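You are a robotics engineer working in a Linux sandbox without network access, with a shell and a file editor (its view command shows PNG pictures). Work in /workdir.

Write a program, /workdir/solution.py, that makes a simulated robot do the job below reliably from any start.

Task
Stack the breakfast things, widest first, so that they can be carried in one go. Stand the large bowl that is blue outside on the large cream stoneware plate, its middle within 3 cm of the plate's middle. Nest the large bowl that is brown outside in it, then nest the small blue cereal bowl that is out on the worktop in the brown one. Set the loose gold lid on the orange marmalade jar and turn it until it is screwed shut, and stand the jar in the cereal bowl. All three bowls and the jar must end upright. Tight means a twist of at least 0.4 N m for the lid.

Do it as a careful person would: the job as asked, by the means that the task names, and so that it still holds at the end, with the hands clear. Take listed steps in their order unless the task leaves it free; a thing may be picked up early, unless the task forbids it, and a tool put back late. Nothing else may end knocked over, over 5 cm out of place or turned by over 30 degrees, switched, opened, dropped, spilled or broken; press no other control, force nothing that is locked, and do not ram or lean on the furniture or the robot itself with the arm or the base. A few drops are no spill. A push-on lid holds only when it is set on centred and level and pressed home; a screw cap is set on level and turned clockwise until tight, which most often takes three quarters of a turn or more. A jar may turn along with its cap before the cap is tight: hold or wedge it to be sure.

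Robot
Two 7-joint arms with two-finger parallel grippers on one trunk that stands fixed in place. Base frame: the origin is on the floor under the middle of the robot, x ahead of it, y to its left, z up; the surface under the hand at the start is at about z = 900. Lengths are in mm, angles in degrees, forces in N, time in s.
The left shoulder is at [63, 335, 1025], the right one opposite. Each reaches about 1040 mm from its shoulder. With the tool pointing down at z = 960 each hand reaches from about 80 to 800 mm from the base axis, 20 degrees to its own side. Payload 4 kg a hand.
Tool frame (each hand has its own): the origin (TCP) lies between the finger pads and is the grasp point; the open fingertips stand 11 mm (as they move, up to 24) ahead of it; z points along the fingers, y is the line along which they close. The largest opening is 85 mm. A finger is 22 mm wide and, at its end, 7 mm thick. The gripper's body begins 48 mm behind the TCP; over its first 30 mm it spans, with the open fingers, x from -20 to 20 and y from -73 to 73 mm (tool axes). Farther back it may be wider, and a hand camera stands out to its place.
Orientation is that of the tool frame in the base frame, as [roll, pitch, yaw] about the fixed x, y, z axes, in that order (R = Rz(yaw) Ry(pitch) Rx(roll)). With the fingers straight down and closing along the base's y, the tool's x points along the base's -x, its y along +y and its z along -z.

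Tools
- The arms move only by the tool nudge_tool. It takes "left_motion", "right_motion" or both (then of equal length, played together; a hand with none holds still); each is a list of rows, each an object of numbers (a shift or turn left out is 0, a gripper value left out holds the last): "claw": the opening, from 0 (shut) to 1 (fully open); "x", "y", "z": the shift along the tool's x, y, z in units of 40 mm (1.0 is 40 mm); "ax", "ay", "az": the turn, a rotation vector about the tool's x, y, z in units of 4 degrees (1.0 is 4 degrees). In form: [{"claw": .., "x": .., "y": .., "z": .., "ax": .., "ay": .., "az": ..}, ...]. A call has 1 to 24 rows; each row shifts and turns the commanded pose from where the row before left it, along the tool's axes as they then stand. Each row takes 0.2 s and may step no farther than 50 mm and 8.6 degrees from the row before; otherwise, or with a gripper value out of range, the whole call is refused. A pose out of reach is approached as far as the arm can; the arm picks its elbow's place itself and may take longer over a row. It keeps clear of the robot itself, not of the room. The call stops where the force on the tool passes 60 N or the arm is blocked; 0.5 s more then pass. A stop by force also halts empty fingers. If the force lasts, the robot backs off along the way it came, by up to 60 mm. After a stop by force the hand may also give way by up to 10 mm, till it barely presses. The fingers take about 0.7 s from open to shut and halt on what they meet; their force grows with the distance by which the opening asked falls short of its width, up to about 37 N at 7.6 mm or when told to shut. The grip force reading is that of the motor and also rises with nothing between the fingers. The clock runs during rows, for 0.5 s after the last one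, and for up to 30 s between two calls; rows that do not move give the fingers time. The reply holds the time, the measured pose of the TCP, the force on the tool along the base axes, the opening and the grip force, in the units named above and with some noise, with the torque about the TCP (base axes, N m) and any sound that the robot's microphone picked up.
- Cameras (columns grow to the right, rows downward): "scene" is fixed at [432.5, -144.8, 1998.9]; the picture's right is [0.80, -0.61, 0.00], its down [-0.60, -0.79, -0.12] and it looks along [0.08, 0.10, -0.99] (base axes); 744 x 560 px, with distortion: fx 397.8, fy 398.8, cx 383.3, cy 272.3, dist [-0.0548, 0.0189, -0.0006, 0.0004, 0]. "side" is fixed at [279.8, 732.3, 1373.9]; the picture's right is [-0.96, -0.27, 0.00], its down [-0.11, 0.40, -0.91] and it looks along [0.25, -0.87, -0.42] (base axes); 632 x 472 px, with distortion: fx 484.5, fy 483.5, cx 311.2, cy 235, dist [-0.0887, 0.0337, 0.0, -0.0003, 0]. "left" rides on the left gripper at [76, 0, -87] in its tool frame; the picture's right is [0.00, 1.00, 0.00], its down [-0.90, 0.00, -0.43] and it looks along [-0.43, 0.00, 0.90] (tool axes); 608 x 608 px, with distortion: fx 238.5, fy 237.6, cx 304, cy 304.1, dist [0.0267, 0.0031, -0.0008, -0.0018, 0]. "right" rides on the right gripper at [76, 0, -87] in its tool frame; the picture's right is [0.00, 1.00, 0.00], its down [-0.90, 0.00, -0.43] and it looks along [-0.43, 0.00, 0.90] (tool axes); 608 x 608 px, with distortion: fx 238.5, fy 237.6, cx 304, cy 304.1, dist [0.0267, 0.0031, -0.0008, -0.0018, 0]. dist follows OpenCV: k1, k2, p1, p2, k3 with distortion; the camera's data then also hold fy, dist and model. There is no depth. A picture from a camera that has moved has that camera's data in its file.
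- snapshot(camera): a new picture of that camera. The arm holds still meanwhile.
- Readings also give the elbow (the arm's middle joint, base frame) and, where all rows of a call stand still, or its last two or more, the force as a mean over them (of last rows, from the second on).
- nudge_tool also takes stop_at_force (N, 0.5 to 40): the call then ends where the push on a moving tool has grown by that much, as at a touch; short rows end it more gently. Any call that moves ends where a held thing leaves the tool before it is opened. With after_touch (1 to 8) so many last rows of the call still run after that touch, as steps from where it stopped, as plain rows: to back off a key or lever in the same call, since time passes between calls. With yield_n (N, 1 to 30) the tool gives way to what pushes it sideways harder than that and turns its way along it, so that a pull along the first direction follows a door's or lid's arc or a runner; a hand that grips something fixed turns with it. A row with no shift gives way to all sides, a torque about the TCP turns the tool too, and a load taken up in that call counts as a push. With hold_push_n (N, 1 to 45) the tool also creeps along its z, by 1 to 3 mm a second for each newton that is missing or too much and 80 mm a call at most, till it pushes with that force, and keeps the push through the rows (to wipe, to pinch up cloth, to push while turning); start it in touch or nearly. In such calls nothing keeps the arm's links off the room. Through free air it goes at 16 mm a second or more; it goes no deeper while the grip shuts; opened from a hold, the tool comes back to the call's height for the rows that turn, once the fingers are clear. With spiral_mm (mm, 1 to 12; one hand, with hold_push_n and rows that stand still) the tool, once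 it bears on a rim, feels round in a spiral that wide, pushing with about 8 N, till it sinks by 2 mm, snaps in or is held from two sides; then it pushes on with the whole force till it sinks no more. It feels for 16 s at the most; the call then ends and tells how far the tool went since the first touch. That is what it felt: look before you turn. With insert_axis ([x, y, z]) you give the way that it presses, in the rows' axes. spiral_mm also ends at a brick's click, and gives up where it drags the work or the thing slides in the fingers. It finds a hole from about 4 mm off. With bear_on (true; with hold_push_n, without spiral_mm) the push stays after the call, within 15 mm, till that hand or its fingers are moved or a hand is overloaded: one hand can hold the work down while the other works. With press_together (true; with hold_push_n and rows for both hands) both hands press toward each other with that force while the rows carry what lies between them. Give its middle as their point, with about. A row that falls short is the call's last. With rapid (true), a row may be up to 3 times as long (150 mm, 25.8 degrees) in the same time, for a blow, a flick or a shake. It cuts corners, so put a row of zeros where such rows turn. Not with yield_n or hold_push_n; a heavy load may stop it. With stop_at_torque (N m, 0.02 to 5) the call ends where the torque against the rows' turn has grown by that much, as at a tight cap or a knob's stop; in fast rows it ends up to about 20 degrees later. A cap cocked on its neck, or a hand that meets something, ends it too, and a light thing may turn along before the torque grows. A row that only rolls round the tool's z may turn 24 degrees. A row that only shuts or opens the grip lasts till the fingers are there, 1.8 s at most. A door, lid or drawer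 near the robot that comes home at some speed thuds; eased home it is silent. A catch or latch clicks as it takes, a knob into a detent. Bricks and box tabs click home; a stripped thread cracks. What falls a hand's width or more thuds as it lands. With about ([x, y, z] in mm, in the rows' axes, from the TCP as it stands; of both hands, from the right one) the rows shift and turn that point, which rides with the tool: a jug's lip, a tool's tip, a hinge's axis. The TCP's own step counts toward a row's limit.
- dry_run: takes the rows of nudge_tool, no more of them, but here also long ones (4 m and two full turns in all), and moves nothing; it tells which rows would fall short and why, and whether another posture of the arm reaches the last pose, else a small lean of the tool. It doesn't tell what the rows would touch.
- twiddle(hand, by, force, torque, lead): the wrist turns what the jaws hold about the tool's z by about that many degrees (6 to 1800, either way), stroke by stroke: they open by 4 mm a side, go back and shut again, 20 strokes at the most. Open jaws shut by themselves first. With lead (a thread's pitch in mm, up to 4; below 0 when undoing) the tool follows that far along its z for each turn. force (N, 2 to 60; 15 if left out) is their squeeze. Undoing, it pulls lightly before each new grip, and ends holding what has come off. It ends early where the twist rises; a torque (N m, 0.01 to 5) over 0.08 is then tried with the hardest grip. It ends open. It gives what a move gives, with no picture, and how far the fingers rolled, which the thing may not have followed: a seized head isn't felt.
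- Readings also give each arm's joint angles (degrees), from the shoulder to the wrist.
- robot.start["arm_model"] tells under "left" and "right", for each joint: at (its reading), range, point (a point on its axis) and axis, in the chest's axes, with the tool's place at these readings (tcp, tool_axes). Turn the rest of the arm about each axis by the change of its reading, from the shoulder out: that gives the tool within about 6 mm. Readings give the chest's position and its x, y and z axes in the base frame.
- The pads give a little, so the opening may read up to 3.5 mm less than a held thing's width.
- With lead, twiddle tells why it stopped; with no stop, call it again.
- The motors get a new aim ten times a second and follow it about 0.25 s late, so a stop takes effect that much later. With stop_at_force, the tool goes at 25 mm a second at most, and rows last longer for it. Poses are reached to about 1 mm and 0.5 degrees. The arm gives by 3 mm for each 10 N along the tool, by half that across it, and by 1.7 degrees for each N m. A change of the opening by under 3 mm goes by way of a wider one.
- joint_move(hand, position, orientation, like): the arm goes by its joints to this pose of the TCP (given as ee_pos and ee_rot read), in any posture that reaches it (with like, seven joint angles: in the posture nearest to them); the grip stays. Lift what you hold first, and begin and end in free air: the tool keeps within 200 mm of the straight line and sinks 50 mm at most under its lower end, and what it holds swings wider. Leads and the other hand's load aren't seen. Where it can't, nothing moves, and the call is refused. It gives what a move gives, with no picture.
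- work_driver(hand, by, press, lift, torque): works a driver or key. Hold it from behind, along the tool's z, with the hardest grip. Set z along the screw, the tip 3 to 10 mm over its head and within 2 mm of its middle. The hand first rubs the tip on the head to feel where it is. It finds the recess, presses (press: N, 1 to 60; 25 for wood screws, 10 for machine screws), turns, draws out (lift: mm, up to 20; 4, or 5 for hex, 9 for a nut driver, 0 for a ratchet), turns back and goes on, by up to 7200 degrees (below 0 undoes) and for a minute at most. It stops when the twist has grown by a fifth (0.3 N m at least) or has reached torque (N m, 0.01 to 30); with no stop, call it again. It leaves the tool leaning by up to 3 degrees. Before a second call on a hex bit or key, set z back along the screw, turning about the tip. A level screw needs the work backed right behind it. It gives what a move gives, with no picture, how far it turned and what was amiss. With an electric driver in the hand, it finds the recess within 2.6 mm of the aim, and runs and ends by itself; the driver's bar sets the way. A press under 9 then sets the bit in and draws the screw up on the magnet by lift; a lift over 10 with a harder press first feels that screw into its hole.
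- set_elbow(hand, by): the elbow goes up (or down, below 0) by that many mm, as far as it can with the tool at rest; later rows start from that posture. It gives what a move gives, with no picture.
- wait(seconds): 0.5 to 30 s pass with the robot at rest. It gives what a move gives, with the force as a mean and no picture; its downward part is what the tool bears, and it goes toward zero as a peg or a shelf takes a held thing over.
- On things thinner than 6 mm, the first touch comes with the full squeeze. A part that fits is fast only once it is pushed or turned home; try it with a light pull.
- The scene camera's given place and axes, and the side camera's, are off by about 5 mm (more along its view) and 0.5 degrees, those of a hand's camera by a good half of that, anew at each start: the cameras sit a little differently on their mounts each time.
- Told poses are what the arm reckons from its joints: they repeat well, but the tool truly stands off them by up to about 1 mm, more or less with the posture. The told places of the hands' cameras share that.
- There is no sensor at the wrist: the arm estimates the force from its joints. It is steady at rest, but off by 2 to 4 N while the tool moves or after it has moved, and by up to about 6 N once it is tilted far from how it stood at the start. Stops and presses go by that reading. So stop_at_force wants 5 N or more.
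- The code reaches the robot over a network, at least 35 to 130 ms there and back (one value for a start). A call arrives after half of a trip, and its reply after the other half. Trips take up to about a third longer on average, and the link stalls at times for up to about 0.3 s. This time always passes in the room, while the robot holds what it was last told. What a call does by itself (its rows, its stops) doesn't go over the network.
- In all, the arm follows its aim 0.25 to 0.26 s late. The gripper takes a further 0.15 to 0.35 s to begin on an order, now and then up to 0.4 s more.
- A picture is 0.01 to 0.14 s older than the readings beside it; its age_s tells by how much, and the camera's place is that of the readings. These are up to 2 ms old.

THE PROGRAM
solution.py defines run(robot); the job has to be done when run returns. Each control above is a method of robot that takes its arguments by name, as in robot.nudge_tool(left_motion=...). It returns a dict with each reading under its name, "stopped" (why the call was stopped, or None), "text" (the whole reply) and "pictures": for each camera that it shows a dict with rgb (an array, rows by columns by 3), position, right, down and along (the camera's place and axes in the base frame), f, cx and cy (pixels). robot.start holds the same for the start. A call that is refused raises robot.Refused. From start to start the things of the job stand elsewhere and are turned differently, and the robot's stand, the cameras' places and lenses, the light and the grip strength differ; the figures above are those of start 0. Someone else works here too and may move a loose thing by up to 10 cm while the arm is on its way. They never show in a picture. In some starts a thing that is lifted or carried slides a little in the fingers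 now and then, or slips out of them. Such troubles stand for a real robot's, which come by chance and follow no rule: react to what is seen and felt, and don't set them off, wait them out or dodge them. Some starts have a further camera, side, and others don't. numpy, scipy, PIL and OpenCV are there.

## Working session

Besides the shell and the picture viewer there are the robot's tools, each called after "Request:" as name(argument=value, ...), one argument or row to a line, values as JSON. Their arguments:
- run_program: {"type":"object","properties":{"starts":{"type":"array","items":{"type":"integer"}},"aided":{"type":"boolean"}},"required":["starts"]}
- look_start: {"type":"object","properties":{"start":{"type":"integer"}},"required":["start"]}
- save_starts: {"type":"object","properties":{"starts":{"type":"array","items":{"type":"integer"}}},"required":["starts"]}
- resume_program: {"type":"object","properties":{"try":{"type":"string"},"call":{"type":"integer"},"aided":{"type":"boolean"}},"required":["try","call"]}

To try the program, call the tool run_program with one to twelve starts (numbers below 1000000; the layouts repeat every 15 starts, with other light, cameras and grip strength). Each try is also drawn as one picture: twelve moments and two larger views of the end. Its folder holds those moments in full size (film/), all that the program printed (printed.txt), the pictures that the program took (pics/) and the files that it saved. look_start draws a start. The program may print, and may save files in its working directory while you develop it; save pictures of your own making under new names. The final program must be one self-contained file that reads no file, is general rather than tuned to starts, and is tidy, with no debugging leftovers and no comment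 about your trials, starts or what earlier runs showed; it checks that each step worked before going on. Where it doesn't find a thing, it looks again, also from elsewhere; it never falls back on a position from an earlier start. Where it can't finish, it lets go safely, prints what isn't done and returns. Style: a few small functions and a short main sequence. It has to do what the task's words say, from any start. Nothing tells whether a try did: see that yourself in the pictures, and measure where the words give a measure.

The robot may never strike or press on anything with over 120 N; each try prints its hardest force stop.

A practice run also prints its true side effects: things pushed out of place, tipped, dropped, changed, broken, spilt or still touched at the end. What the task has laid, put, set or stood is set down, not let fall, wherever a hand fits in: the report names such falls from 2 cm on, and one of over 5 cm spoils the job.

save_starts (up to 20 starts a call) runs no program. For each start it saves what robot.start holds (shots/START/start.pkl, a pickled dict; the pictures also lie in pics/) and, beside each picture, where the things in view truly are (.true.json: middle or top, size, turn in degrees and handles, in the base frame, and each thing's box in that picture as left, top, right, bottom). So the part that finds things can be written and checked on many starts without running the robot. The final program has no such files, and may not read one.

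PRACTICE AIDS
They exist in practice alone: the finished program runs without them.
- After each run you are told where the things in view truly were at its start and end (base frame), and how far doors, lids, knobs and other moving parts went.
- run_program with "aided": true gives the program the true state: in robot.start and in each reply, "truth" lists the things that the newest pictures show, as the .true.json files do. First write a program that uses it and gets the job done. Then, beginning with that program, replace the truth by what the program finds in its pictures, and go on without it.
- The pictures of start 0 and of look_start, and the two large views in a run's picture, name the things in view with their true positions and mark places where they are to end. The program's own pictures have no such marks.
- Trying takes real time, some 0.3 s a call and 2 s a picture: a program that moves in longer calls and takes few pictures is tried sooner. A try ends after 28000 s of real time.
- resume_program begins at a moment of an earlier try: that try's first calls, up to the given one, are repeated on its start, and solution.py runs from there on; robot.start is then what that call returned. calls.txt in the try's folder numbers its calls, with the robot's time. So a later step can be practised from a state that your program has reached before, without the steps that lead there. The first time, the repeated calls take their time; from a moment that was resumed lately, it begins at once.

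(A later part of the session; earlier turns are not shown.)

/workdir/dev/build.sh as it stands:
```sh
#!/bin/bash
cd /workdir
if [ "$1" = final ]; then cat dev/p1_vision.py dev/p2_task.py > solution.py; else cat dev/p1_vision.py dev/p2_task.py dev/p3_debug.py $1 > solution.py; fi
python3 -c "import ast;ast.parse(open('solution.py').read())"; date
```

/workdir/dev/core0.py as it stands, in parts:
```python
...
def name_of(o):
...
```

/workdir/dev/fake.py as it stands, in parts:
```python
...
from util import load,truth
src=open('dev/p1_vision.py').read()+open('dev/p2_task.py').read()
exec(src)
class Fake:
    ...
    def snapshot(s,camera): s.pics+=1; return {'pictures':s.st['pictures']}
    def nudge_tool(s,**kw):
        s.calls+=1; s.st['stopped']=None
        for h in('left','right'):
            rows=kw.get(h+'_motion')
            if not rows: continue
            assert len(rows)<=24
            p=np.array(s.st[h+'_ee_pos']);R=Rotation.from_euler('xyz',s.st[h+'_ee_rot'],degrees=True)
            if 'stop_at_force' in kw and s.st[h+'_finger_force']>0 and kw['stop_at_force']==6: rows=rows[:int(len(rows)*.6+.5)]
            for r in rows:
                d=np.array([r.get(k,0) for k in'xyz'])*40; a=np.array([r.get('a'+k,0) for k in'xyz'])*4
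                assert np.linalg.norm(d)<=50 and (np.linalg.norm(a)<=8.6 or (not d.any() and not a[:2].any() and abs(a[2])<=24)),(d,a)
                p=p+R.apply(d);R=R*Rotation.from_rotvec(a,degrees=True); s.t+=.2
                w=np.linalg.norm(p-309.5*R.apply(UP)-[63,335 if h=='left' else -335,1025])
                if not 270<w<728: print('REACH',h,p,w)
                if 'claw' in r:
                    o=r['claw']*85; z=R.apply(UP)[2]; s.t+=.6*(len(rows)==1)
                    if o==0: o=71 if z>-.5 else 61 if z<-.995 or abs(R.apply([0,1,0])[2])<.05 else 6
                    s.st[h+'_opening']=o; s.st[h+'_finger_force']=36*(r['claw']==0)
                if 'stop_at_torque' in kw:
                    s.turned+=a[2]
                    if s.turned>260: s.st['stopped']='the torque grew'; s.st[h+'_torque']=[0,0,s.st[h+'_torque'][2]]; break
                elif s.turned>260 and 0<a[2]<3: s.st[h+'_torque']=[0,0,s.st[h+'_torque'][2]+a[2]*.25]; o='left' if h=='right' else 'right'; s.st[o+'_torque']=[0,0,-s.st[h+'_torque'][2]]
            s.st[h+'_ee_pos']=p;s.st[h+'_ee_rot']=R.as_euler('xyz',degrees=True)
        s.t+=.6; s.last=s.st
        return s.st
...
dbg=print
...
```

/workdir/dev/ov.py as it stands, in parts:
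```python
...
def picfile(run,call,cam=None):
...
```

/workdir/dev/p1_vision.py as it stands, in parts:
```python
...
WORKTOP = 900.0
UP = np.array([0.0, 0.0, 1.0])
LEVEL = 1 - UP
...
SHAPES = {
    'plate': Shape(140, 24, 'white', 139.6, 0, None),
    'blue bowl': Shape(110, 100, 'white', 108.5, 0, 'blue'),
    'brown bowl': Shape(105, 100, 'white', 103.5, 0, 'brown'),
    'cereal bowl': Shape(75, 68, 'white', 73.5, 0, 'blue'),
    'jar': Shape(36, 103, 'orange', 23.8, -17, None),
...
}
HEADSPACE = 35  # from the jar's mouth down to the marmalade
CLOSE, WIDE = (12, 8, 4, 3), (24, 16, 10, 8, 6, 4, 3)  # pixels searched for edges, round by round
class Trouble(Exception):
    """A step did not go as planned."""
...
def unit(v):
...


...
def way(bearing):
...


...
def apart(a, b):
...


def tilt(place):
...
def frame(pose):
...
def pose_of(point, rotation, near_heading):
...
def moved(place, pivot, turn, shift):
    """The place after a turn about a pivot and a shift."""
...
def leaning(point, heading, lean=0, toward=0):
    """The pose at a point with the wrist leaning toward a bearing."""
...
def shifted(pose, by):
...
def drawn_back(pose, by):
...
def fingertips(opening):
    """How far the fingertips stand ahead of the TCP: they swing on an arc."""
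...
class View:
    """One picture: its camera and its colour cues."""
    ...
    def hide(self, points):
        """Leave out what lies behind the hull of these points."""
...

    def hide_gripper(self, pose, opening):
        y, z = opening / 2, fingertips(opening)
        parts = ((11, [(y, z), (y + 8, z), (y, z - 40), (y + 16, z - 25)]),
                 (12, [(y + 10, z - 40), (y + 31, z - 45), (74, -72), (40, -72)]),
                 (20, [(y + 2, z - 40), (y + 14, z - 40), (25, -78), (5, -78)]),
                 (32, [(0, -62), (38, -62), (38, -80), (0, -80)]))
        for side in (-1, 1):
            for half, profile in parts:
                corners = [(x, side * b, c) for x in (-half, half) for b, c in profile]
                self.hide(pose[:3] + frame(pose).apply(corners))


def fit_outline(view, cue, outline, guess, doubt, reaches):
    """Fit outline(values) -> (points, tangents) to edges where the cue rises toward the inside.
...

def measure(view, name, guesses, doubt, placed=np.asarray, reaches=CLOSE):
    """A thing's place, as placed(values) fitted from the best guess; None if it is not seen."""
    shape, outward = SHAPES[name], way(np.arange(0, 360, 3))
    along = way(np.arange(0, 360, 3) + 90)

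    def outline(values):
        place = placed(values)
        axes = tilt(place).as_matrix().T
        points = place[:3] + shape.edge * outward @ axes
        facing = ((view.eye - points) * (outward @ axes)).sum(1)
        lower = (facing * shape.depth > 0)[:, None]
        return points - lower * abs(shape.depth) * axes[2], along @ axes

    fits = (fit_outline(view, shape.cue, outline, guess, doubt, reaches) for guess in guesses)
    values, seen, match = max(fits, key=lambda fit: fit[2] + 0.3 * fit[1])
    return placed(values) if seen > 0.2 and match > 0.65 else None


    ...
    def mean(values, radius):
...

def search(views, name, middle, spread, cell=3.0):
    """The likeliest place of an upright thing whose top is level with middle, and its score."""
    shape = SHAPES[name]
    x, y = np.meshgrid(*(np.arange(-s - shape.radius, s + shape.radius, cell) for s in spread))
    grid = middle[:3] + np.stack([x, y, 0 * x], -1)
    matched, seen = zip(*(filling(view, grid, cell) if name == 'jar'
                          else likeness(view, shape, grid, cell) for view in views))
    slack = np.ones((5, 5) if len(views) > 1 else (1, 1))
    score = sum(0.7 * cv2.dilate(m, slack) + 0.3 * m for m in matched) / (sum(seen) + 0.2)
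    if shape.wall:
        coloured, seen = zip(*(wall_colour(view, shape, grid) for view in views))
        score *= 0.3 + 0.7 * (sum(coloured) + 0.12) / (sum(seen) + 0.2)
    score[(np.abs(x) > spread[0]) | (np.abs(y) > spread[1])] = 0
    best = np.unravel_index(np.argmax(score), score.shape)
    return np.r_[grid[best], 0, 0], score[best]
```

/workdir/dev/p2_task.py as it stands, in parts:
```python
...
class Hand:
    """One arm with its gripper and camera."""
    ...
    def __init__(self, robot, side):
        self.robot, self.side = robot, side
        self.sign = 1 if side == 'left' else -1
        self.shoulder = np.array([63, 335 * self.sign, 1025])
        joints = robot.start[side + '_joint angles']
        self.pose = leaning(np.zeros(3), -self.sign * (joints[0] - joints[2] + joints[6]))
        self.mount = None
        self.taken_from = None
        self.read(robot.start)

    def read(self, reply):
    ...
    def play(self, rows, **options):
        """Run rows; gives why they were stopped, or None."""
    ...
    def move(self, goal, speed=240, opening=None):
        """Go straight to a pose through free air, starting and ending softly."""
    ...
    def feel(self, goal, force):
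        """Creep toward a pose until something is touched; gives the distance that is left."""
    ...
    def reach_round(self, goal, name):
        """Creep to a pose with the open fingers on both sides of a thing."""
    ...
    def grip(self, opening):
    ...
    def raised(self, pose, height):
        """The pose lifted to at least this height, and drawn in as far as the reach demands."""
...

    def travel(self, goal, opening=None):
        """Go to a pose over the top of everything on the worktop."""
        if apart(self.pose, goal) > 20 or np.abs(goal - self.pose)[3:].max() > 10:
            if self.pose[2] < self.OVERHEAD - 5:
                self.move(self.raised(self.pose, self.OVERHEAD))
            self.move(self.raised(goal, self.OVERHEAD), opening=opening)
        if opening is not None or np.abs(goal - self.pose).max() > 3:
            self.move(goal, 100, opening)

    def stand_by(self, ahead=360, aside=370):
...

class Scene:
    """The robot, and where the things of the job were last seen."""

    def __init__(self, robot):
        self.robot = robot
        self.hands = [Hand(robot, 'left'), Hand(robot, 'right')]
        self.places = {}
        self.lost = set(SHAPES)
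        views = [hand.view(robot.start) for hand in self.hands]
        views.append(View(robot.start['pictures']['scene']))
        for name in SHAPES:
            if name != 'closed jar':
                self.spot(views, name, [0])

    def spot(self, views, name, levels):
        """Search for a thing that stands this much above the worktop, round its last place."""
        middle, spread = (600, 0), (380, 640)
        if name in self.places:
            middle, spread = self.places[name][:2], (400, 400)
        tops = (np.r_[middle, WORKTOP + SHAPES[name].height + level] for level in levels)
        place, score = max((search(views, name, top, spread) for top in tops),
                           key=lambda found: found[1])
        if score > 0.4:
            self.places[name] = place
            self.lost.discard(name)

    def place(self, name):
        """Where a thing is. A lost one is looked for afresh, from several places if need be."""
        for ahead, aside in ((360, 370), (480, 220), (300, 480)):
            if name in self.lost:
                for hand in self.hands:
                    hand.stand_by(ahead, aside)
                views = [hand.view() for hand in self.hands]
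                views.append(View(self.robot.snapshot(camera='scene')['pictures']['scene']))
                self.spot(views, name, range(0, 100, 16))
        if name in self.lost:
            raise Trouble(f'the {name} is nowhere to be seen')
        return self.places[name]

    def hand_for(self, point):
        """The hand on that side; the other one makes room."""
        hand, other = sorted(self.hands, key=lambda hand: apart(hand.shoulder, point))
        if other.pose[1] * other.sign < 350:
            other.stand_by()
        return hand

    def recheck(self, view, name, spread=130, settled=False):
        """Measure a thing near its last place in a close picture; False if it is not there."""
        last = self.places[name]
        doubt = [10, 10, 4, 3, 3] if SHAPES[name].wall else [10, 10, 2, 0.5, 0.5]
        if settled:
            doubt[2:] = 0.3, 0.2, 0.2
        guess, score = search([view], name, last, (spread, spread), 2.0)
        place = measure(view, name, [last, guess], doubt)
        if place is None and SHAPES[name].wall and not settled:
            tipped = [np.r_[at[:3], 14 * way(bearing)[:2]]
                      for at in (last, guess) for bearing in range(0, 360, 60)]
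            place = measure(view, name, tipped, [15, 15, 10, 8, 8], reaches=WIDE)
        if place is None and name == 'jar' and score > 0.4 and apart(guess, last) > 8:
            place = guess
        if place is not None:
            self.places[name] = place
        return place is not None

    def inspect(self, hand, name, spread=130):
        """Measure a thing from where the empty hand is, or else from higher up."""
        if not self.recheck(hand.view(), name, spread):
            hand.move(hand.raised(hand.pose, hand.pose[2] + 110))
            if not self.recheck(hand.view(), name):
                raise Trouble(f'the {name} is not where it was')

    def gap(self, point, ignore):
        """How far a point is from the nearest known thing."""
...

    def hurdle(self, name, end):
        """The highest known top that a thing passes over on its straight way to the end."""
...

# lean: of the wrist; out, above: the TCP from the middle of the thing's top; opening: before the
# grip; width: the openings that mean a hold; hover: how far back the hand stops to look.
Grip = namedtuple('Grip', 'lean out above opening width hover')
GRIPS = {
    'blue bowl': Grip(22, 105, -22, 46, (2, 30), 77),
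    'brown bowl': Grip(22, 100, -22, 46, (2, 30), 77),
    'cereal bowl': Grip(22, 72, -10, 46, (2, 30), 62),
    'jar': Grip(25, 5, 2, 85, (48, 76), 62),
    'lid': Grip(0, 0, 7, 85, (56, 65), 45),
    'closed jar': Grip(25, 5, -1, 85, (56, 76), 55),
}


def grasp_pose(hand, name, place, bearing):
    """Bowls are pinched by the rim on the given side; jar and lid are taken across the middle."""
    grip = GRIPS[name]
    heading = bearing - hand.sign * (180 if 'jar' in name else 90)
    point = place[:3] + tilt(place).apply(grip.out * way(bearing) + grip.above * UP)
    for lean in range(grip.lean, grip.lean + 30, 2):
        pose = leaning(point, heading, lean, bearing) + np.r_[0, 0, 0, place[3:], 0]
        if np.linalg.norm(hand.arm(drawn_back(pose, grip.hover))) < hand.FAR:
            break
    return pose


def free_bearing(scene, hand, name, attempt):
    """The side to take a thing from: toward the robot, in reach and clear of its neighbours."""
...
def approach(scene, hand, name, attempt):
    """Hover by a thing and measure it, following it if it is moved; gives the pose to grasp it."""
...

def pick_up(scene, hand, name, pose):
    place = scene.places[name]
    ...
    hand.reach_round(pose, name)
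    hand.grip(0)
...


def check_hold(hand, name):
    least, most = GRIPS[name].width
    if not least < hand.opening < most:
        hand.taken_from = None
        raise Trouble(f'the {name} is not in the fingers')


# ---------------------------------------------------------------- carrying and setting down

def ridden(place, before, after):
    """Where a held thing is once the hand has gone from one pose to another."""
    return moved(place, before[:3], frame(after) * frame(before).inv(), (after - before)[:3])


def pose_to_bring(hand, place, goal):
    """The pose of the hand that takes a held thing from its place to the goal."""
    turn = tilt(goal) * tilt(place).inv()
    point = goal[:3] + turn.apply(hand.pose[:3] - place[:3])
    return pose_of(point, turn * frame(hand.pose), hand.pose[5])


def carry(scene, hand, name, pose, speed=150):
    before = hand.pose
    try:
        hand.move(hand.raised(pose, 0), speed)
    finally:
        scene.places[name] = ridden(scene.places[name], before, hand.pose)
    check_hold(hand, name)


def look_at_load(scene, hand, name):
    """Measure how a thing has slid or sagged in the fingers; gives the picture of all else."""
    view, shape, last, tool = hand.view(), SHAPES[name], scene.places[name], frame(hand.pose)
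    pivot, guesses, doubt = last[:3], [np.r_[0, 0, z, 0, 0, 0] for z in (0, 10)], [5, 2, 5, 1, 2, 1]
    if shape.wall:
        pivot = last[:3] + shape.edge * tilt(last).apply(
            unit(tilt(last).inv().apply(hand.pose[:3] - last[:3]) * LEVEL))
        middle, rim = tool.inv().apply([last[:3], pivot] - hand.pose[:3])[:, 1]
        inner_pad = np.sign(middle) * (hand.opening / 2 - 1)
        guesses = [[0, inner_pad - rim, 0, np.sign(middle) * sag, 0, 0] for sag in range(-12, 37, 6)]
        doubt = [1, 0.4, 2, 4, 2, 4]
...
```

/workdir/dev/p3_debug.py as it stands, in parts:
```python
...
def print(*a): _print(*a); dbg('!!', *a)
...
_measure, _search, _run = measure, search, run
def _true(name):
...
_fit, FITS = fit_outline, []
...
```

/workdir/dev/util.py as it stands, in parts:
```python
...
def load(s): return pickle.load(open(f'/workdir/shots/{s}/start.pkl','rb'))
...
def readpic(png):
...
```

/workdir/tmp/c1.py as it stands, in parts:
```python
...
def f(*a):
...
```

```bash
cd /workdir && cp dev/p2_task.py dev/p2_old2.py && python3 - <<'E'
s=open('dev/p1_vision.py').read()
s=s.replace('''HEADSPACE = 35''','''
# lean: of the wrist; out, above: the TCP from the middle of the thing's top; opening: before the
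# grip; width: the openings that mean a hold; hover: how far back the hand stops to look.
Grip = namedtuple('Grip', 'lean out above opening width hover')
GRIPS = {
    'blue bowl': Grip(22, 105, -22, 46, (2, 30), 77),
    'brown bowl': Grip(22, 100, -22, 46, (2, 30), 77),
    'cereal bowl': Grip(22, 72, -10, 46, (2, 30), 62),
    'jar': Grip(25, 3, -28, 85, (48, 76), 95),
    'lid': Grip(0, 0, 7, 85, (56, 65), 45),
    'closed jar': Grip(25, 3, -30, 85, (48, 76), 90),
}

# mark: what shows of the base past the held thing; rise: of the thing's top over that of its base;
# play: how far off the middle it may end. A nested bowl is let go tipped (tip) and shifted (back)
# away from the fingers, which have no room between the walls.
Seat = namedtuple('Seat', 'base mark rise play tip back')
SEATS = {
    'blue bowl': Seat('plate', 'plate', 84, 12, 0, 0),
    'brown bowl': Seat('blue bowl', 'blue bowl', 24, 15, 7, 1),
    'cereal bowl': Seat('brown bowl', 'brown bowl', -22, 15, 12, 8),
    'lid': Seat('jar', 'jar', 6, 6, 0, 0),
    'closed jar': Seat('cereal bowl', 'brown bowl', 48, 12, 0, 0),
}

HEADSPACE = 35''')
s=s.replace('''def measure(view, name, guesses, doubt, placed=np.asarray, reaches=CLOSE):
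    """A thing's place, as placed(values) fitted from the best guess; None if it is not seen."""
''','''def measure(view, name, guesses, doubt, placed=np.asarray):
    """A thing's place, as placed(values) fitted to its outline; None if it is not seen.

    The further guesses are tried only where the first one does not fit well.
    """
''')
s=s.replace('''    fits = (fit_outline(view, shape.cue, outline, guess, doubt, reaches) for guess in guesses)
    values, seen, match = max(fits, key=lambda fit: fit[2] + 0.3 * fit[1])
''','''    fits = [fit_outline(view, shape.cue, outline, guesses[0], doubt, CLOSE)]
    if fits[0][2] < 0.8:
        fits += [fit_outline(view, shape.cue, outline, guess, doubt, reaches)
                 for guess in guesses[1:] for reaches in (CLOSE, WIDE)]
    values, seen, match = max(fits, key=lambda fit: fit[1] * (fit[2] - 0.6))
''')
open('dev/p1_vision.py','w').write(s)

s=open('dev/p2_task.py').read()
a=s.index('class Scene:'); b=s.index('    def gap(self')
s=s[:a]+'''class Scene:
    """The robot, and where the things of the job were last seen."""

    def __init__(self, robot):
        self.robot = robot
        self.hands = [Hand(robot, 'left'), Hand(robot, 'right')]
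        self.places, self.homes = {}, {}
        views = [hand.view(robot.start) for hand in self.hands]
        views.append(View(robot.start['pictures']['scene']))
        self.lost = {name for name in SHAPES
                     if name != 'closed jar' and not self.spot(views, name, 0.7)}

    def spot(self, views, name, least):
        """Search the whole worktop for a thing, standing on it or on its base."""
        tops = [WORKTOP + SHAPES[name].height]
        if name in self.homes and name in SEATS:
            tops.append(self.places[SEATS[name].base][2] + SEATS[name].rise)
        place, score = max((search(views, name, np.r_[600, 0, top], (380, 640)) for top in tops),
                           key=lambda found: found[1])
        if score > least:
            self.places[name] = place
        return score > least

    def overview(self, post):
        for hand in self.hands:
            hand.stand_by(*post)
        picture = self.robot.snapshot(camera='scene')['pictures']['scene']
        return [hand.view() for hand in self.hands] + [View(picture)]

    def find_lost(self):
        """Look for each lost thing, from several places if need be, and then from close by."""
        for name in filter(self.lost.__contains__, SHAPES):
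            if not any(self.spot(self.overview(post), name, 0.4)
                       for post in ((360, 370), (480, 220), (300, 480))):
                raise Trouble(f'the {name} is nowhere to be seen')
            hand = self.hand_for(self.places[name])
            hand.travel(hand.over(self.places[name], 65 * hand.sign), hand.OPEN)
            self.inspect(hand, name, 30)
            self.lost.discard(name)

    def hand_for(self, point):
        """The hand on that side; the other one makes room."""
        hand, other = sorted(self.hands, key=lambda hand: apart(hand.shoulder, point))
        if other.pose[1] * other.sign < 350:
            other.stand_by()
        return hand

    def recheck(self, view, name, spread, settled=False):
        """Measure a thing near its last place in a close picture; False if it is not there."""
        last = self.places[name]
        guess, score = search([view], name, last, (spread, spread), 2.0)
        guesses, doubt = [last, guess], [10, 10, 2 if SHAPES[name].depth > 0 else 0.2, 0.05, 0.05]
        if SHAPES[name].wall and not settled:
            guesses += [np.r_[at[:3], 14 * way(bearing)[:2]]
                        for at in guesses for bearing in range(0, 360, 60)]
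            doubt[2:] = 5, 5, 5
        place = measure(view, name, guesses, doubt)
        if place is None and name == 'jar' and score > 0.4 and apart(guess, last) > 8:
            place = guess
        if place is not None:
            self.places[name] = place
        return place is not None

    def inspect(self, hand, name, spread=130):
        """Measure a thing from where the empty hand is, or else from higher up."""
        if not self.recheck(hand.view(), name, spread):
            hand.move(hand.raised(hand.pose, hand.pose[2] + 110))
            if not self.recheck(hand.view(), name, 130):
                self.lost.add(name)
                raise Trouble(f'the {name} is not where it was')

'''+s[b:]
a=s.index('# lean: of the wrist'); b=s.index('def grasp_pose')
s=s[:a]+s[b:]
s=s.replace('''        self.taken_from = None
        self.read(robot.start)''','''        self.taken_from = self.hold = None
        self.read(robot.start)''')
s=s.replace('''    def travel(self, goal''','''    def over(self, place, heading, height=OVERHEAD):
        """The upright pose with the camera straight above a place."""
        return self.raised(leaning(np.r_[place[:2], height] - 76 * way(heading), heading), height)

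    def travel(self, goal''')
a=s.index('def pick_up')
s=s[:a]+'''def check_hold(hand, name):
    """Make sure that the fingers are at rest, with the thing between them."""
    for _ in range(4):
        if hand.hold is None or abs(hand.opening - hand.hold) < 1:
            break
        hand.hold = hand.opening
        hand.play([{}] * 2)
    least, most = GRIPS[name].width
    if not least < hand.opening < most:
        hand.hold = None
        raise Trouble(f'the {name} is not in the fingers')


def pick_up(scene, hand, name, pose, goal):
    """Take a thing and raise it by stages, watching the hold, till it clears all on its way."""
    start = scene.places[name]
    scene.homes.setdefault(name, start)
    height = scene.hurdle(name, goal) + SHAPES[name].height + headroom(name)
    hand.move(drawn_back(pose, fingertips(hand.opening) + 8 - 1.1 * GRIPS[name].above), 100)
    hand.reach_round(pose, name)
    hand.grip(0)
    hand.taken_from, hand.hold, pose = start, hand.opening, hand.pose
    check_hold(hand, name)
    while scene.places[name][2] < height - 8:
        top = scene.places[name][2]
        rise = min(max(20, top - start[2]), height - top)
        carry(scene, hand, name, shifted(hand.pose, rise * UP), 100)
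        look_at_load(scene, hand, name)
        if np.linalg.norm((scene.places[name] - ridden(start, pose, hand.pose))[:3]) > 18:
            raise Trouble(f'the {name} has slid in the fingers')


# ---------------------------------------------------------------- carrying and setting down

def headroom(name):
    """How high a thing is carried over others; a bowl needs room to sag."""
    return 50 if SHAPES[name].wall else 30


def ridden(place, before, after):
    """Where a held thing is once the hand has gone from one pose to another."""
    return moved(place, before[:3], frame(after) * frame(before).inv(), (after - before)[:3])


def carry(scene, hand, name, pose, speed=150):
    before = hand.pose
    try:
        hand.move(hand.raised(pose, 0), speed)
    finally:
        scene.places[name] = ridden(scene.places[name], before, hand.pose)
        check_hold(hand, name)


def bring(scene, hand, name, goal, top, speed=150):
    """Carry a held thing over the goal, tilted like it and with its top at the given height."""
    place = scene.places[name]
    turn = tilt(goal) * tilt(place).inv()
    point = np.r_[goal[:2], top] + turn.apply(hand.pose[:3] - place[:3])
    carry(scene, hand, name, pose_of(point, turn * frame(hand.pose), hand.pose[5]), speed)


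def look_at_load(scene, hand, name):
    """Measure how a thing has slid or sagged in the fingers; gives the picture of all else."""
    view, shape, last, tool = hand.view(), SHAPES[name], scene.places[name], frame(hand.pose)
    pivot, guesses, doubt = last[:3], [[0, 0, 12, 0, 0, 0]], [5, 2, 5, 0.05, 0.05, 0.05]
    if shape.wall:
        pivot = last[:3] + shape.edge * tilt(last).apply(
            unit(tilt(last).inv().apply(hand.pose[:3] - last[:3]) * LEVEL))
        middle, rim = tool.inv().apply([last[:3], pivot] - hand.pose[:3])[:, 1]
        inner_pad = np.sign(middle) * (hand.opening / 2 - 1)
        guesses = [[0, inner_pad - rim, slide, np.sign(middle) * sag, 0, 0]
                   for sag in range(-6, 37, 6) for slide in (0, 15)]
        doubt = [2, 1, 4, 4, 2, 4]

    def slid(values):
        shift, turn = tool.apply(values.reshape(2, 3))
        return moved(last, pivot, Rotation.from_rotvec(turn, degrees=True), shift)

    place = measure(view, name, [np.zeros(6)] + guesses, doubt, slid)
    if place is None and shape.wall:
        raise Trouble(f'the {name} does not sit well in the fingers')
    place = scene.places[name] = last if place is None else place
    ring = (shape.radius + 2) * way(np.arange(0, 360, 6))
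    view.hide(place[:3] + tilt(place).apply(np.vstack([ring, 0.85 * ring - shape.height / 2 * UP])))
    return view


def set_down(scene, hand, name, goal):
    """Lower a held thing onto the goal by touch and let go; a lid that catches is rubbed home."""
    for above in (scene.places[name][2] - goal[2], 32):
        if apart(scene.places[name], goal) > 4 or scene.places[name][2] > goal[2] + above + 4:
            bring(scene, hand, name, goal, goal[2] + above, 120)
    look_at_load(scene, hand, name)
    bring(scene, hand, name, goal, goal[2] + 22, 60)
    before, beyond = hand.pose, shifted(hand.pose, -34 * UP)
    if hand.feel(beyond, 6) > 15 and hand.feel(beyond, 8) > 14.5 and name == 'lid':
        circle = 2.5 / 40 * way(np.arange(0, 721, 40))
        steps = np.diff(circle, axis=0, prepend=0, append=0).tolist()
        hand.play([{'x': x, 'y': y} for x, y, _ in steps], hold_push_n=5)
    scene.places[name] = ridden(scene.places[name], before, hand.pose)
    let_go(hand, name)


def let_go(hand, name):
    hand.grip(hand.opening + 11 if SHAPES[name].wall else hand.OPEN)
    hand.hold = None
    hand.move(hand.raised(drawn_back(hand.pose, GRIPS[name].hover + 10), 0), 80)


def put_back(scene, hand, name):
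    """After trouble: set a held thing down where it came from, or failing that where it is."""
    home = hand.taken_from
    with suppress(Trouble):
        if apart(scene.places[name], home) > 30:
            top = scene.hurdle(name, home) + SHAPES[name].height + headroom(name)
            bring(scene, hand, name, scene.places[name], top, 100)
        bring(scene, hand, name, home, max(scene.places[name][2], home[2] + 10))
    if hand.hold is not None:
        floor = shifted(hand.pose, (home[2] - scene.places[name][2] - 3) * UP)
        hand.feel(floor, 8)
        hand.feel(floor, 10)


# ---------------------------------------------------------------- stacking

def release_place(scene, hand, name):
    seat = SEATS[name]
    away = unit((scene.places[name] - hand.pose[:5])[:3] * LEVEL)
    middle = scene.places[seat.base][:3] + seat.rise * UP + seat.back * away
    return np.r_[middle, seat.tip * np.cross(UP, away)[:2]]


def set_on_base(scene, hand, name):
    """Look past the held thing at its base, set it down there and see how it stands."""
    seat = SEATS[name]
    base, mark = scene.places[seat.base], scene.places[seat.mark]
    if not scene.recheck(look_at_load(scene, hand, name), seat.mark, 12, settled=True):
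        scene.lost |= {seat.base, seat.mark}
        raise Trouble(f'the {seat.base} is not where it was')
    scene.places[seat.base] = base + scene.places[seat.mark] - mark
    set_down(scene, hand, name, release_place(scene, hand, name))
    scene.inspect(hand, name, 30)


def is_seated(scene, name, limits):
    """Whether a thing is within these limits off the middle, off its height and off upright."""
    seat, place = SEATS[name], scene.places[name]
    base = scene.places[seat.base]
    misfit = apart(place, base), abs(place[2] - base[2] - seat.rise), np.hypot(*place[3:])
    return bool(np.all(np.less(misfit, limits)))


def press_level(scene, hand, name):
    """Push the high side of a nested bowl's rim down and inward with the fingertips."""
    place, radius, lookout = scene.places[name], SHAPES[name].radius - 2, hand.pose
    high = -unit(tilt(place).apply(UP) * LEVEL)
    rim = leaning(place[:3] + tilt(place).apply(radius * high) + fingertips(0) * UP, lookout[5])
    level = leaning(place[:3] + (radius - 4) * high + (fingertips(0) - 4) * UP, lookout[5])
    hand.move(shifted(rim, 30 * UP), opening=0)
    hand.move(shifted(rim, 6 * UP), 80)
    if hand.feel(level, 8) > 3:
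        hand.move(shifted(hand.pose, -5 * high - 3 * UP), 20)
    hand.move(shifted(hand.pose, 30 * UP), 80)
    hand.move(lookout)
    scene.inspect(hand, name, 30)


def stack(scene, name, attempt):
    """Stand a thing upright in the middle of its base."""
    seat, hand = SEATS[name], scene.hand_for(scene.places[name])
    pose = approach(scene, hand, name, attempt)
    nearly = (35, 25, 45) if seat.tip else (seat.play, 10, 5)
    if not is_seated(scene, name, nearly):
        pick_up(scene, hand, name, pose, scene.places[seat.base])
        bring(scene, hand, name, release_place(scene, hand, name), scene.places[name][2])
        set_on_base(scene, hand, name)
    if seat.base == 'plate':
        hand.move(hand.over(scene.places[name], hand.pose[5], WORKTOP + 300))
        scene.inspect(hand, seat.base)
    for _ in range(3):
        if seat.tip and is_seated(scene, name, nearly) and np.hypot(*scene.places[name][3:]) > 4.5:
            press_level(scene, hand, name)
    if not is_seated(scene, name, (seat.play + 2 * attempt, 12, 6 + attempt)):
        raise Trouble(f'the {name} stands askew')


# ---------------------------------------------------------------- closing the jar

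def work_spot(scene):
    """A place for the jar where a large bowl stood, with room round it for both hands."""
    middle = min(scene.homes['blue bowl'], scene.homes['brown bowl'],
                 key=lambda place: apart(place, scene.places['lid']))
    liked = middle[:3] + [45, 10 * np.sign(middle[1]), 0]
    spots = [middle[:3] + out * way(bearing) for out in (0, 25, 50) for bearing in range(0, 360, 20)]
    spot = min(spots, key=lambda s: apart(s, liked) + 3 * max(100 - scene.gap(s, ['jar']), 0))
    return np.r_[spot[:2], WORKTOP + SHAPES['jar'].height, 0, 0]


def bring_forward(scene, name, attempt):
    """Move the jar to where both hands can get at it."""
    spot = work_spot(scene)
    hand = scene.hand_for(spot)
    pick_up(scene, hand, name, approach(scene, hand, name, attempt), spot)
    set_down(scene, hand, name, spot)
    scene.places[name] = spot
    scene.inspect(hand, name, 30)


def set_lid_on(scene, name, attempt):
    """Put the lid on the jar's neck; from then on the two are one thing."""
    jar = scene.places['jar']
    hand = scene.hand_for(jar)
    pick_up(scene, hand, name, approach(scene, hand, name, attempt), jar)
    carry(scene, hand, name, hand.over(jar, 25 * hand.sign + 45, jar[2] + 70))
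    set_on_base(scene, hand, name)
    if not is_seated(scene, name, (SEATS[name].play, 3.5, 4)):
        raise Trouble('the lid sits askew on the jar')
    scene.places['closed jar'] = scene.places.pop('lid') * [1, 1, 1, 0, 0]
    del scene.places['jar']


def steady_jar(scene, holder, watcher, name):
    """Take the jar round its body from the side, while the other hand watches from above."""
    heading = 25 * watcher.sign

    def hold():
        point = np.r_[scene.places[name][:2], WORKTOP + 48] - 4 * way(heading)
        return leaning(point, heading, 76, heading + 180)

    watcher.travel(watcher.over(scene.places[name], -70 * watcher.sign), watcher.OPEN)
    scene.inspect(watcher, name)
    holder.travel(leaning([300, 50 * holder.sign, WORKTOP + 300], heading), holder.OPEN)
    holder.move(shifted(drawn_back(hold(), 70), 160 * UP))
    holder.move(drawn_back(hold(), 70), 100)
    scene.inspect(watcher, name)
    holder.move(drawn_back(hold(), 55), 100)
    holder.reach_round(hold(), name)
    holder.grip(0)
    check_hold(holder, name)


def release_jar(holder):
    if holder.pose[2] < holder.OVERHEAD:
        holder.grip(holder.OPEN)
        holder.move(drawn_back(holder.pose, 75), 100)
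        holder.move(holder.raised(holder.pose, holder.OVERHEAD + 30))
    holder.stand_by()


def mean_twist(hand, turn):
    """The twist on the hand while it turns on by a few small steps."""
    twists = []
    for _ in range(4):
        hand.play([{'az': turn / 4}, {}, {}])
        twists.append(hand.twist)
    return np.mean(twists)


def turn_lid(scene, hand, name):
    """Screw the lid down in quarter turns until it holds against a firm twist."""
    start = 25 * hand.sign + 45
    hand.move(leaning(scene.places[name][:3] + 100 * UP, start))
    hand.move(leaning(scene.places[name][:3] + 40 * UP, start), 100)
    scene.inspect(hand, name, 20)
    hand.reach_round(leaning(scene.places[name][:3] + 5 * UP, start), name)
    for stroke in range(9):
        hand.grip(0)
        check_hold(hand, 'lid')
        twist = 0
        if hand.play([{'az': 1, 'z': 0.033 / 40}] * 20, stop_at_torque=0.45):
            hand.play([{'az': 0.25}] * 8)
            twist = mean_twist(hand, 1.5)
        hand.grip(hand.opening + 12)
        if twist and twist - mean_twist(hand, 0) > 0.45:
            if stroke >= 2:
                return
            hand.grip(0)
            hand.play([{'az': -1.5}] * 10)
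            raise Trouble('the lid jammed before it was down')
        hand.play([{'az': (hand.pose[5] - start) / 20}] * 5)
    raise Trouble('the lid does not get tight')


def screw_shut(scene, name, attempt):
    hand = scene.hand_for(scene.places[name])
    holder, = (other for other in scene.hands if other is not hand)
    try:
        steady_jar(scene, holder, hand, name)
        turn_lid(scene, hand, name)
    finally:
        hand.grip(hand.OPEN)
        hand.move(hand.raised(hand.pose, hand.OVERHEAD))
        release_jar(holder)


# ---------------------------------------------------------------- the job

STEPS = (
    (stack, 'blue bowl', 'stand the blue bowl on the plate'),
    (stack, 'brown bowl', 'nest the brown bowl in the blue one'),
    (stack, 'cereal bowl', 'nest the cereal bowl in the brown one'),
    (bring_forward, 'jar', 'bring the jar within reach of both hands'),
    (set_lid_on, 'lid', 'set the lid on the jar'),
    (screw_shut, 'closed jar', 'screw the lid tight'),
    (stack, 'closed jar', 'stand the jar in the cereal bowl'),
)


def persist(scene, step, name):
    """Run a step on a thing; after trouble, free the hands, find the thing anew and try again."""
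    for attempt in range(7):
        try:
            scene.find_lost()
            step(scene, name, attempt)
            return True
        except Trouble as trouble:
            print('Trouble:', trouble)
        for hand in scene.hands:
            with suppress(Trouble):
                if hand.hold is not None:
                    put_back(scene, hand, name)
                if hand.hold is not None or hand.pose[2] < hand.OVERHEAD - 5:
                    let_go(hand, name)
        scene.lost.add(name)
    return False


def run(robot):
    scene, todo = Scene(robot), list(STEPS)
    while todo and persist(scene, *todo[0][:2]):
        todo.pop(0)
    for hand in scene.hands:
        with suppress(Trouble):
            hand.stand_by()
    print('Not done: ' + '; '.join(words for _, _, words in todo) if todo else 'All done.')
'''
open('dev/p2_task.py','w').write(s)

s=open('dev/p3_debug.py').read()
a=s.index('def measure('); b=s.index('def search(')
s=s[:a]+'''def measure(view, name, guesses, doubt, placed=np.asarray):
    FITS.clear()
    p = _measure(view, name, guesses, doubt, placed)
    b = max(FITS, key=lambda f: f[1] * (f[2] - .6))
    g = np.array(guesses[0]) if placed is np.asarray else placed(np.zeros(6))
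    dbg('    ' + 'HM'[placed is np.asarray], name, g, '->', p, f'seen {b[1]:.2f} match {b[2]:.2f} n{len(FITS)}', _true(name)); return p
'''+s[b:]
open('dev/p3_debug.py','w').write(s)
s=open('dev/fake.py').read()
s=s.replace("*.6+.5","*.65+.5").replace("s.st[h+'_opening']=o;","s.st[h+'_torque']=[0,0,0]; s.st[h+'_opening']=o;")
open('dev/fake.py','w').write(s)
E
python3 dev/fake.py 0 1 2 3 4 9 | tail -30; python3 tmp/c1.py | grep -v '  base'
```

```text
All done.
0 time 298 calls 151 pics 54
All done.
1 time 301 calls 151 pics 54
Trouble: the cereal bowl is nowhere to be seen
Trouble: the cereal bowl is nowhere to be seen
Trouble: the cereal bowl is nowhere to be seen
Trouble: the cereal bowl is nowhere to be seen
Trouble: the cereal bowl is nowhere to be seen
Trouble: the cereal bowl is nowhere to be seen
Trouble: the cereal bowl is nowhere to be seen
Not done: stand the blue bowl on the plate; nest the brown bowl in the blue one; nest the cereal bowl in the brown one; bring the jar within reach of both hands; set the lid on the jar; screw the lid tight; stand the jar in the cereal bowl
2 time 144 calls 64 pics 87
All done.
3 time 311 calls 154 pics 58
Trouble: the cereal bowl is nowhere to be seen
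Trouble: the cereal bowl is nowhere to be seen
Trouble: the cereal bowl is nowhere to be seen
Trouble: the cereal bowl is nowhere to be seen
Trouble: the cereal bowl is nowhere to be seen
Trouble: the cereal bowl is nowhere to be seen
Trouble: the cereal bowl is nowhere to be seen
Not done: stand the blue bowl on the plate; nest the brown bowl in the blue one; nest the cereal bowl in the brown one; bring the jar within reach of both hands; set the lid on the jar; screw the lid tight; stand the jar in the cereal bowl
4 time 146 calls 64 pics 87
All done.
9 time 311 calls 156 pics 62
010_start1 34 brown bowl [ 6.2  4.2 -0.1] [-4.4  9.7] 13.0 [(35, 76), (25, 83), (25, 83), (30, 78), (30, 75), (35, 73), (35, 74), (37, 48), (32, 87), (35, 78), (35, 78), (42, 45), (39, 48), (43, 44), (35, 50), (62, 5), (40, 47), (60, 9), (43, 42), (62, 2), (51, 37), (59, 5), (62, 28), (63, 3), (65, 20), (61, 17), (65, 20), (64, 15), (64, 12), (61, 8), (64, 20), (64, 5), (64, 6)]
010_start1 36 brown bowl [ 3.1  8.9 10.9] [-4.5  7.2] 14.0 [(24, 96)]
010_start4 189 closed jar [-1.8  1.1 -3.6] [0.4 0.2] 6.0 [(67, 100)]
010_start4 215 closed jar [-2.2  0.  -4.2] [-0.2 -0. ] 4.0 [(67, 100)]
010_start4 265 closed jar [-2.4  0.8 -3.4] [2.4 4.5] 0.0 [(67, 100)]
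010_start4 267 closed jar [-1.5  1.3 -4.4] [ 0. -0.] 6.0 [(66, 100)]
010_start5 198 closed jar [-1.   0.2 -2.6] [2.4 5.3] 1.0 [(67, 90)]
010_start5 200 closed jar [-1.4 -0.2 -2.8] [0. 0.] 8.0 [(67, 100)]
010_start5 224 closed jar [-1.4  0.1 -2. ] [0.8 7.6] 0.0 [(66, 95)]
010_start5 226 closed jar [-1.8 -0.5 -2.4] [ 0.  -0.1] 8.0 [(66, 100)]
010_start5 255 closed jar [-1.7  0.1 -2.4] [-0.  -0.2] 5.0 [(66, 100)]
010_start6 206 closed jar [ 0.5 -1.7 -1. ] [0.  0.3] 5.0 [(66, 100)]
010_start6 210 closed jar [ 0.4 -1.6 -2.9] [-0.1 -0.2] 7.0 [(66, 100)]
blue bowl 28 [ 0.8 -1.9 -0.2 -0.1  0.3] [1.1 0.6 1.  0.4 0.5]
brown bowl 26 [ 1.2  1.2  0.9 -0.4  0.3] [1.4 2.  2.1 1.2 0.5]
cereal bowl 12 [-0.9 -1.2  0.  -0.5  0.4] [1.7 1.1 1.3 0.5 0.5]
jar 9 [-0.8 -0.7 -1.1 -0.4  0.1] [0.9 1.3 1.1 0.4 0. ]
lid 12 [-0.6 -1.1 -1.3 -0.1  0.1] [1.1 0.6 0.8 1.5 0. ]
closed jar 36 [-1.1  0.1 -2.5 -1.   0.1] [1.  1.  0.9 3.7 0. ]
```

```bash
cd /workdir && sed -i 's/    if fits\[0\]\[2\] < 0.8:/    if fits[0][1] < 0.27 or fits[0][2] < 0.8:/' dev/p1_vision.py && cat > tmp/s1.py <<'E'
import sys; sys.path.insert(0,'dev')
from cases import *
for run in sorted(glob.glob('runs/010*')):
    L=open(run+'/dbg.txt').read().split('\n'); log=pickle.load(open(run+'/log.pkl','rb')); st=log[0]
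    calls=[int(l.split()[0][1:]) for l in L if l.endswith('snap scene')]
    for call in {calls[0],calls[-1]}:
        V=[View(readpic(picfile(run,call)))]
        for k,cam in((2,'left'),(1,'right')):
            p0=readpic(f'{run}/pics/000_{cam}.png'); R0=Rotation.from_euler('xyz',st[cam+'_ee_rot'],degrees=True); p=readpic(picfile(run,call-k))
            A0=np.array([p0[k] for k in('right','down','along')]);A=np.array([p[k] for k in('right','down','along')])
            T=Rotation.from_matrix(A.T@A0); pose=pose_of(p['position']+T.apply(np.array(st[cam+'_ee_pos'])-p0['position']),T*R0,0)
            v=View(p); v.hide_gripper(pose,50); V.append(v)
        tr={}
        for e in log:
            if e['call']<=call:
                for o in e['truth']:
                    if name_of(o): tr[name_of(o)]=np.array(o['centre'])
        o=''
        for n in ('plate','blue bowl','brown bowl','cereal bowl','jar','lid'):
            t=tr[n.split()[0]]; tops={900+SHAPES[n].height,t[2]+SHAPES[n].height//2}
            p,sc=max((search(V,n,np.r_[600,0,z],(380,640)) for z in tops),key=lambda f:f[1]); o+=f' | {n[:6]} {sc:.2f} e{apart(p,t):3.0f} z{p[2]:.0f}'
        print(run[-6:],call,o)
E
python3 tmp/s1.py; python3 dev/tv.py 0 15 scene,left,right
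```

```text
start1 73  | plate 0.61 e  2 z924 | blue b 0.24 e 11 z1008 | brown  0.38 e  4 z1036 | cereal 0.85 e  2 z968 | jar 0.55 e  4 z1002 | lid 0.74 e  6 z914
start1 147  | plate 0.69 e  2 z924 | blue b 0.31 e 12 z1008 | brown  0.52 e  6 z1034 | cereal 0.85 e  2 z968 | jar 0.55 e  4 z1002 | lid 0.75 e  6 z914
start2 37  | plate 0.68 e  1 z924 | blue b 0.42 e  5 z1008 | brown  0.57 e  1 z1000 | cereal 0.68 e  4 z968 | jar 0.55 e  9 z1002 | lid 0.82 e  2 z914
start2 102  | plate 0.56 e  1 z924 | blue b 0.30 e  8 z1008 | brown  0.52 e  1 z1030 | cereal 0.68 e  4 z968 | jar 0.55 e  9 z1002 | lid 0.79 e  2 z914
start3 137  | plate 0.55 e  8 z924 | blue b 0.34 e  9 z1008 | brown  0.25 e27022 z1000 | cereal 0.85 e  9 z968 | jar 0.40 e  9 z1002 | lid 0.83 e  5 z914
start3 28  | plate 0.79 e  9 z924 | blue b 0.68 e  4 z1000 | brown  0.50 e  7 z1000 | cereal 0.85 e  8 z968 | jar 0.54 e  7 z1002 | lid 0.81 e  8 z914
start4 307  | plate 0.71 e  1 z924 | blue b 0.26 e144 z1008 | brown  0.21 e145 z1000 | cereal 0.57 e  3 z1006 | jar 0.36 e450 z1002 | lid 0.87 e  8 z1007
start4 68  | plate 0.61 e  1 z924 | blue b 0.26 e 12 z1008 | brown  0.31 e  5 z1030 | cereal 0.74 e  4 z968 | jar 0.51 e  8 z1002 | lid 0.68 e  5 z914
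start5 265  | plate 0.57 e  9 z924 | blue b 0.26 e 19 z1008 | brown  0.30 e  4 z1037 | cereal 0.49 e  3 z1012 | jar 0.35 e509 z1003 | lid 0.82 e  5 z1061
start5 20  | plate 0.77 e  4 z924 | blue b 0.55 e 15 z1000 | brown  0.48 e  5 z1000 | cereal 0.76 e  6 z968 | jar 0.51 e  9 z1002 | lid 0.85 e  7 z914
start6 224  | plate 0.69 e  6 z924 | blue b 0.24 e114 z1008 | brown  0.32 e  7 z1034 | cereal 0.62 e 10 z1010 | jar 0.42 e475 z1002 | lid 0.91 e  6 z1006
start6 53  | plate 0.72 e  5 z924 | blue b 0.51 e304 z1000 | brown  0.61 e  4 z1000 | cereal 0.82 e  3 z968 | jar 0.48 e 11 z1002 | lid 0.68 e 12 z914
 0  plate 0.84   3   blue 0.80   1   brown 0.68   2   cereal 0.77  10   jar 0.75  14   lid 0.89   7   0.9
 1  plate 0.81   1   blue 0.71   2   brown 0.81   5   cereal 0.80   3   jar 0.83   5   lid 0.63   7   0.8
 2  plate 0.85   1   blue 0.76   2   brown 0.73   4   cereal 0.69   4   jar 0.78  10   lid 0.79   3   0.8
 3  plate 0.86   3   blue 0.70   2   brown 0.70   8   cereal 0.84   6   jar 0.64  12   lid 0.89  10   0.8
 4  plate 0.82   2   blue 0.78   1   brown 0.77   2   cereal 0.61   9   jar 0.78   8   lid 0.84   1   0.9
 5  plate 0.84   4   blue 0.58   4   brown 0.77   5   cereal 0.80   7   jar 0.71   9   lid 0.90   9   0.9
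 6  plate 0.88   4   blue 0.74   4   brown 0.57   3   cereal 0.80   4   jar 0.72  11   lid 0.87   3   0.8
 7  plate 0.83   6   blue 0.74   8   brown 0.70   7   cereal 0.79  11   jar 0.75   3   lid 0.80   6   0.8
 8  plate 0.86   1   blue 0.77   1   brown 0.72   2   cereal 0.80   4   jar 0.70   6   lid 0.81   7   0.8
 9  plate 0.76   4   blue 0.61   9   brown 0.71   8   cereal 0.75   6   jar 0.60   9   lid 0.69   9   0.8
10  plate 0.81   4   blue 0.66   4   brown 0.69   5   cereal 0.75   7   jar 0.55  12   lid 0.88   7   0.8
11  plate 0.87   1   blue 0.72   1   brown 0.78   3   cereal 0.61   3   jar 0.78   8   lid 0.88   4   0.8
12  plate 0.79   2   blue 0.71   3   brown 0.74   5   cereal 0.76   9   jar 0.52  12   lid 0.88  12   0.8
13  plate 0.79   6   blue 0.73   5   brown 0.81   5   cereal 0.78  12   jar 0.76   2   lid 0.82   8   0.9
14  plate 0.89   3   blue 0.74   2   brown 0.79   6   cereal 0.84   3   jar 0.66   5   lid 0.85   3   0.9
```

```bash
cd /workdir && python3 - <<'E'
s=open('dev/p1_vision.py').read()
s=s.replace('''    def hide_gripper(self''','''    def hide_thing(self, name, place):
        ring = (SHAPES[name].radius + 2) * way(np.arange(0, 360, 6))
        belly = 0.85 * ring - SHAPES[name].height / 2 * UP
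        self.hide(place[:3] + tilt(place).apply(np.vstack([ring, belly])))

    def hide_gripper(self''')
open('dev/p1_vision.py','w').write(s)
s=open('dev/p2_task.py').read()
s=s.replace('''    place = scene.places[name] = last if place is None else place
    ring = (shape.radius + 2) * way(np.arange(0, 360, 6))
    view.hide(place[:3] + tilt(place).apply(np.vstack([ring, 0.85 * ring - shape.height / 2 * UP])))
''','''    scene.places[name] = last if place is None else place
    view.hide_thing(name, scene.places[name])
''')
a=s.index('        self.lost = {name'); b=s.index('    def hand_for')
s=s[:a]+'''        self.lost = {name for name in SHAPES if name != 'closed jar' and not self.spot(views, name)}

    def spot(self, views, name):
        """Search the whole worktop for a thing; the small lid is the easiest to mistake."""
        place, score = search(views, name, np.r_[600, 0, WORKTOP + SHAPES[name].height], (380, 640))
        found = score > (0.65 if SHAPES[name].cue == 'gold' else 0.38)
        if found:
            self.places[name] = place
        return found

    def overview(self, post):
        """Pictures of the worktop without the known bowls, with the hands out of the way."""
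        for hand in self.hands:
            hand.stand_by(*post)
        views = [hand.view() for hand in self.hands]
        views.append(View(self.robot.snapshot(camera='scene')['pictures']['scene']))
        for view in views:
            for name in self.places.keys() - self.lost:
                if SHAPES[name].wall:
                    view.hide_thing(name, self.places[name])
        return views

    def look_down_on(self, name):
        """Measure a thing from above its last place; False if it is not there."""
        place, top, seat = self.places[name], WORKTOP + SHAPES[name].height, SEATS.get(name)
        if seat and apart(place, self.places[seat.base]) < SHAPES[seat.base].radius:
            top = self.places[seat.base][2] + seat.rise
        self.places[name] = np.r_[place[:2], top, 0, 0]
        hand = self.hand_for(place)
        hand.travel(hand.over(place, 65 * hand.sign, max(top + 130, hand.OVERHEAD)), hand.OPEN)
        return self.recheck(hand.view(), name, 130) and -10 < self.places[name][2] - top < 30

    def find_lost(self):
        """Look for each lost thing where it was last, then all over from several places."""
        for name in filter(self.lost.__contains__, SHAPES):
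            if not (name in self.places and self.look_down_on(name)
                    or any(self.spot(self.overview(post), name) and self.look_down_on(name)
                           for post in ((360, 370), (480, 220), (300, 480)))):
                raise Trouble(f'the {name} is nowhere to be seen')
            self.lost.discard(name)

'''+s[b:]
open('dev/p2_task.py','w').write(s)
E
python3 dev/fake.py 0 1 2 3 4 9 | tail -30; dev/build.sh
```

```text
All done.
0 time 292 calls 147 pics 50
All done.
1 time 301 calls 151 pics 54
All done.
2 time 291 calls 147 pics 50
All done.
3 time 297 calls 150 pics 51
All done.
4 time 293 calls 147 pics 50
All done.
9 time 292 calls 147 pics 50
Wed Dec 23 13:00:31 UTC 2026
```

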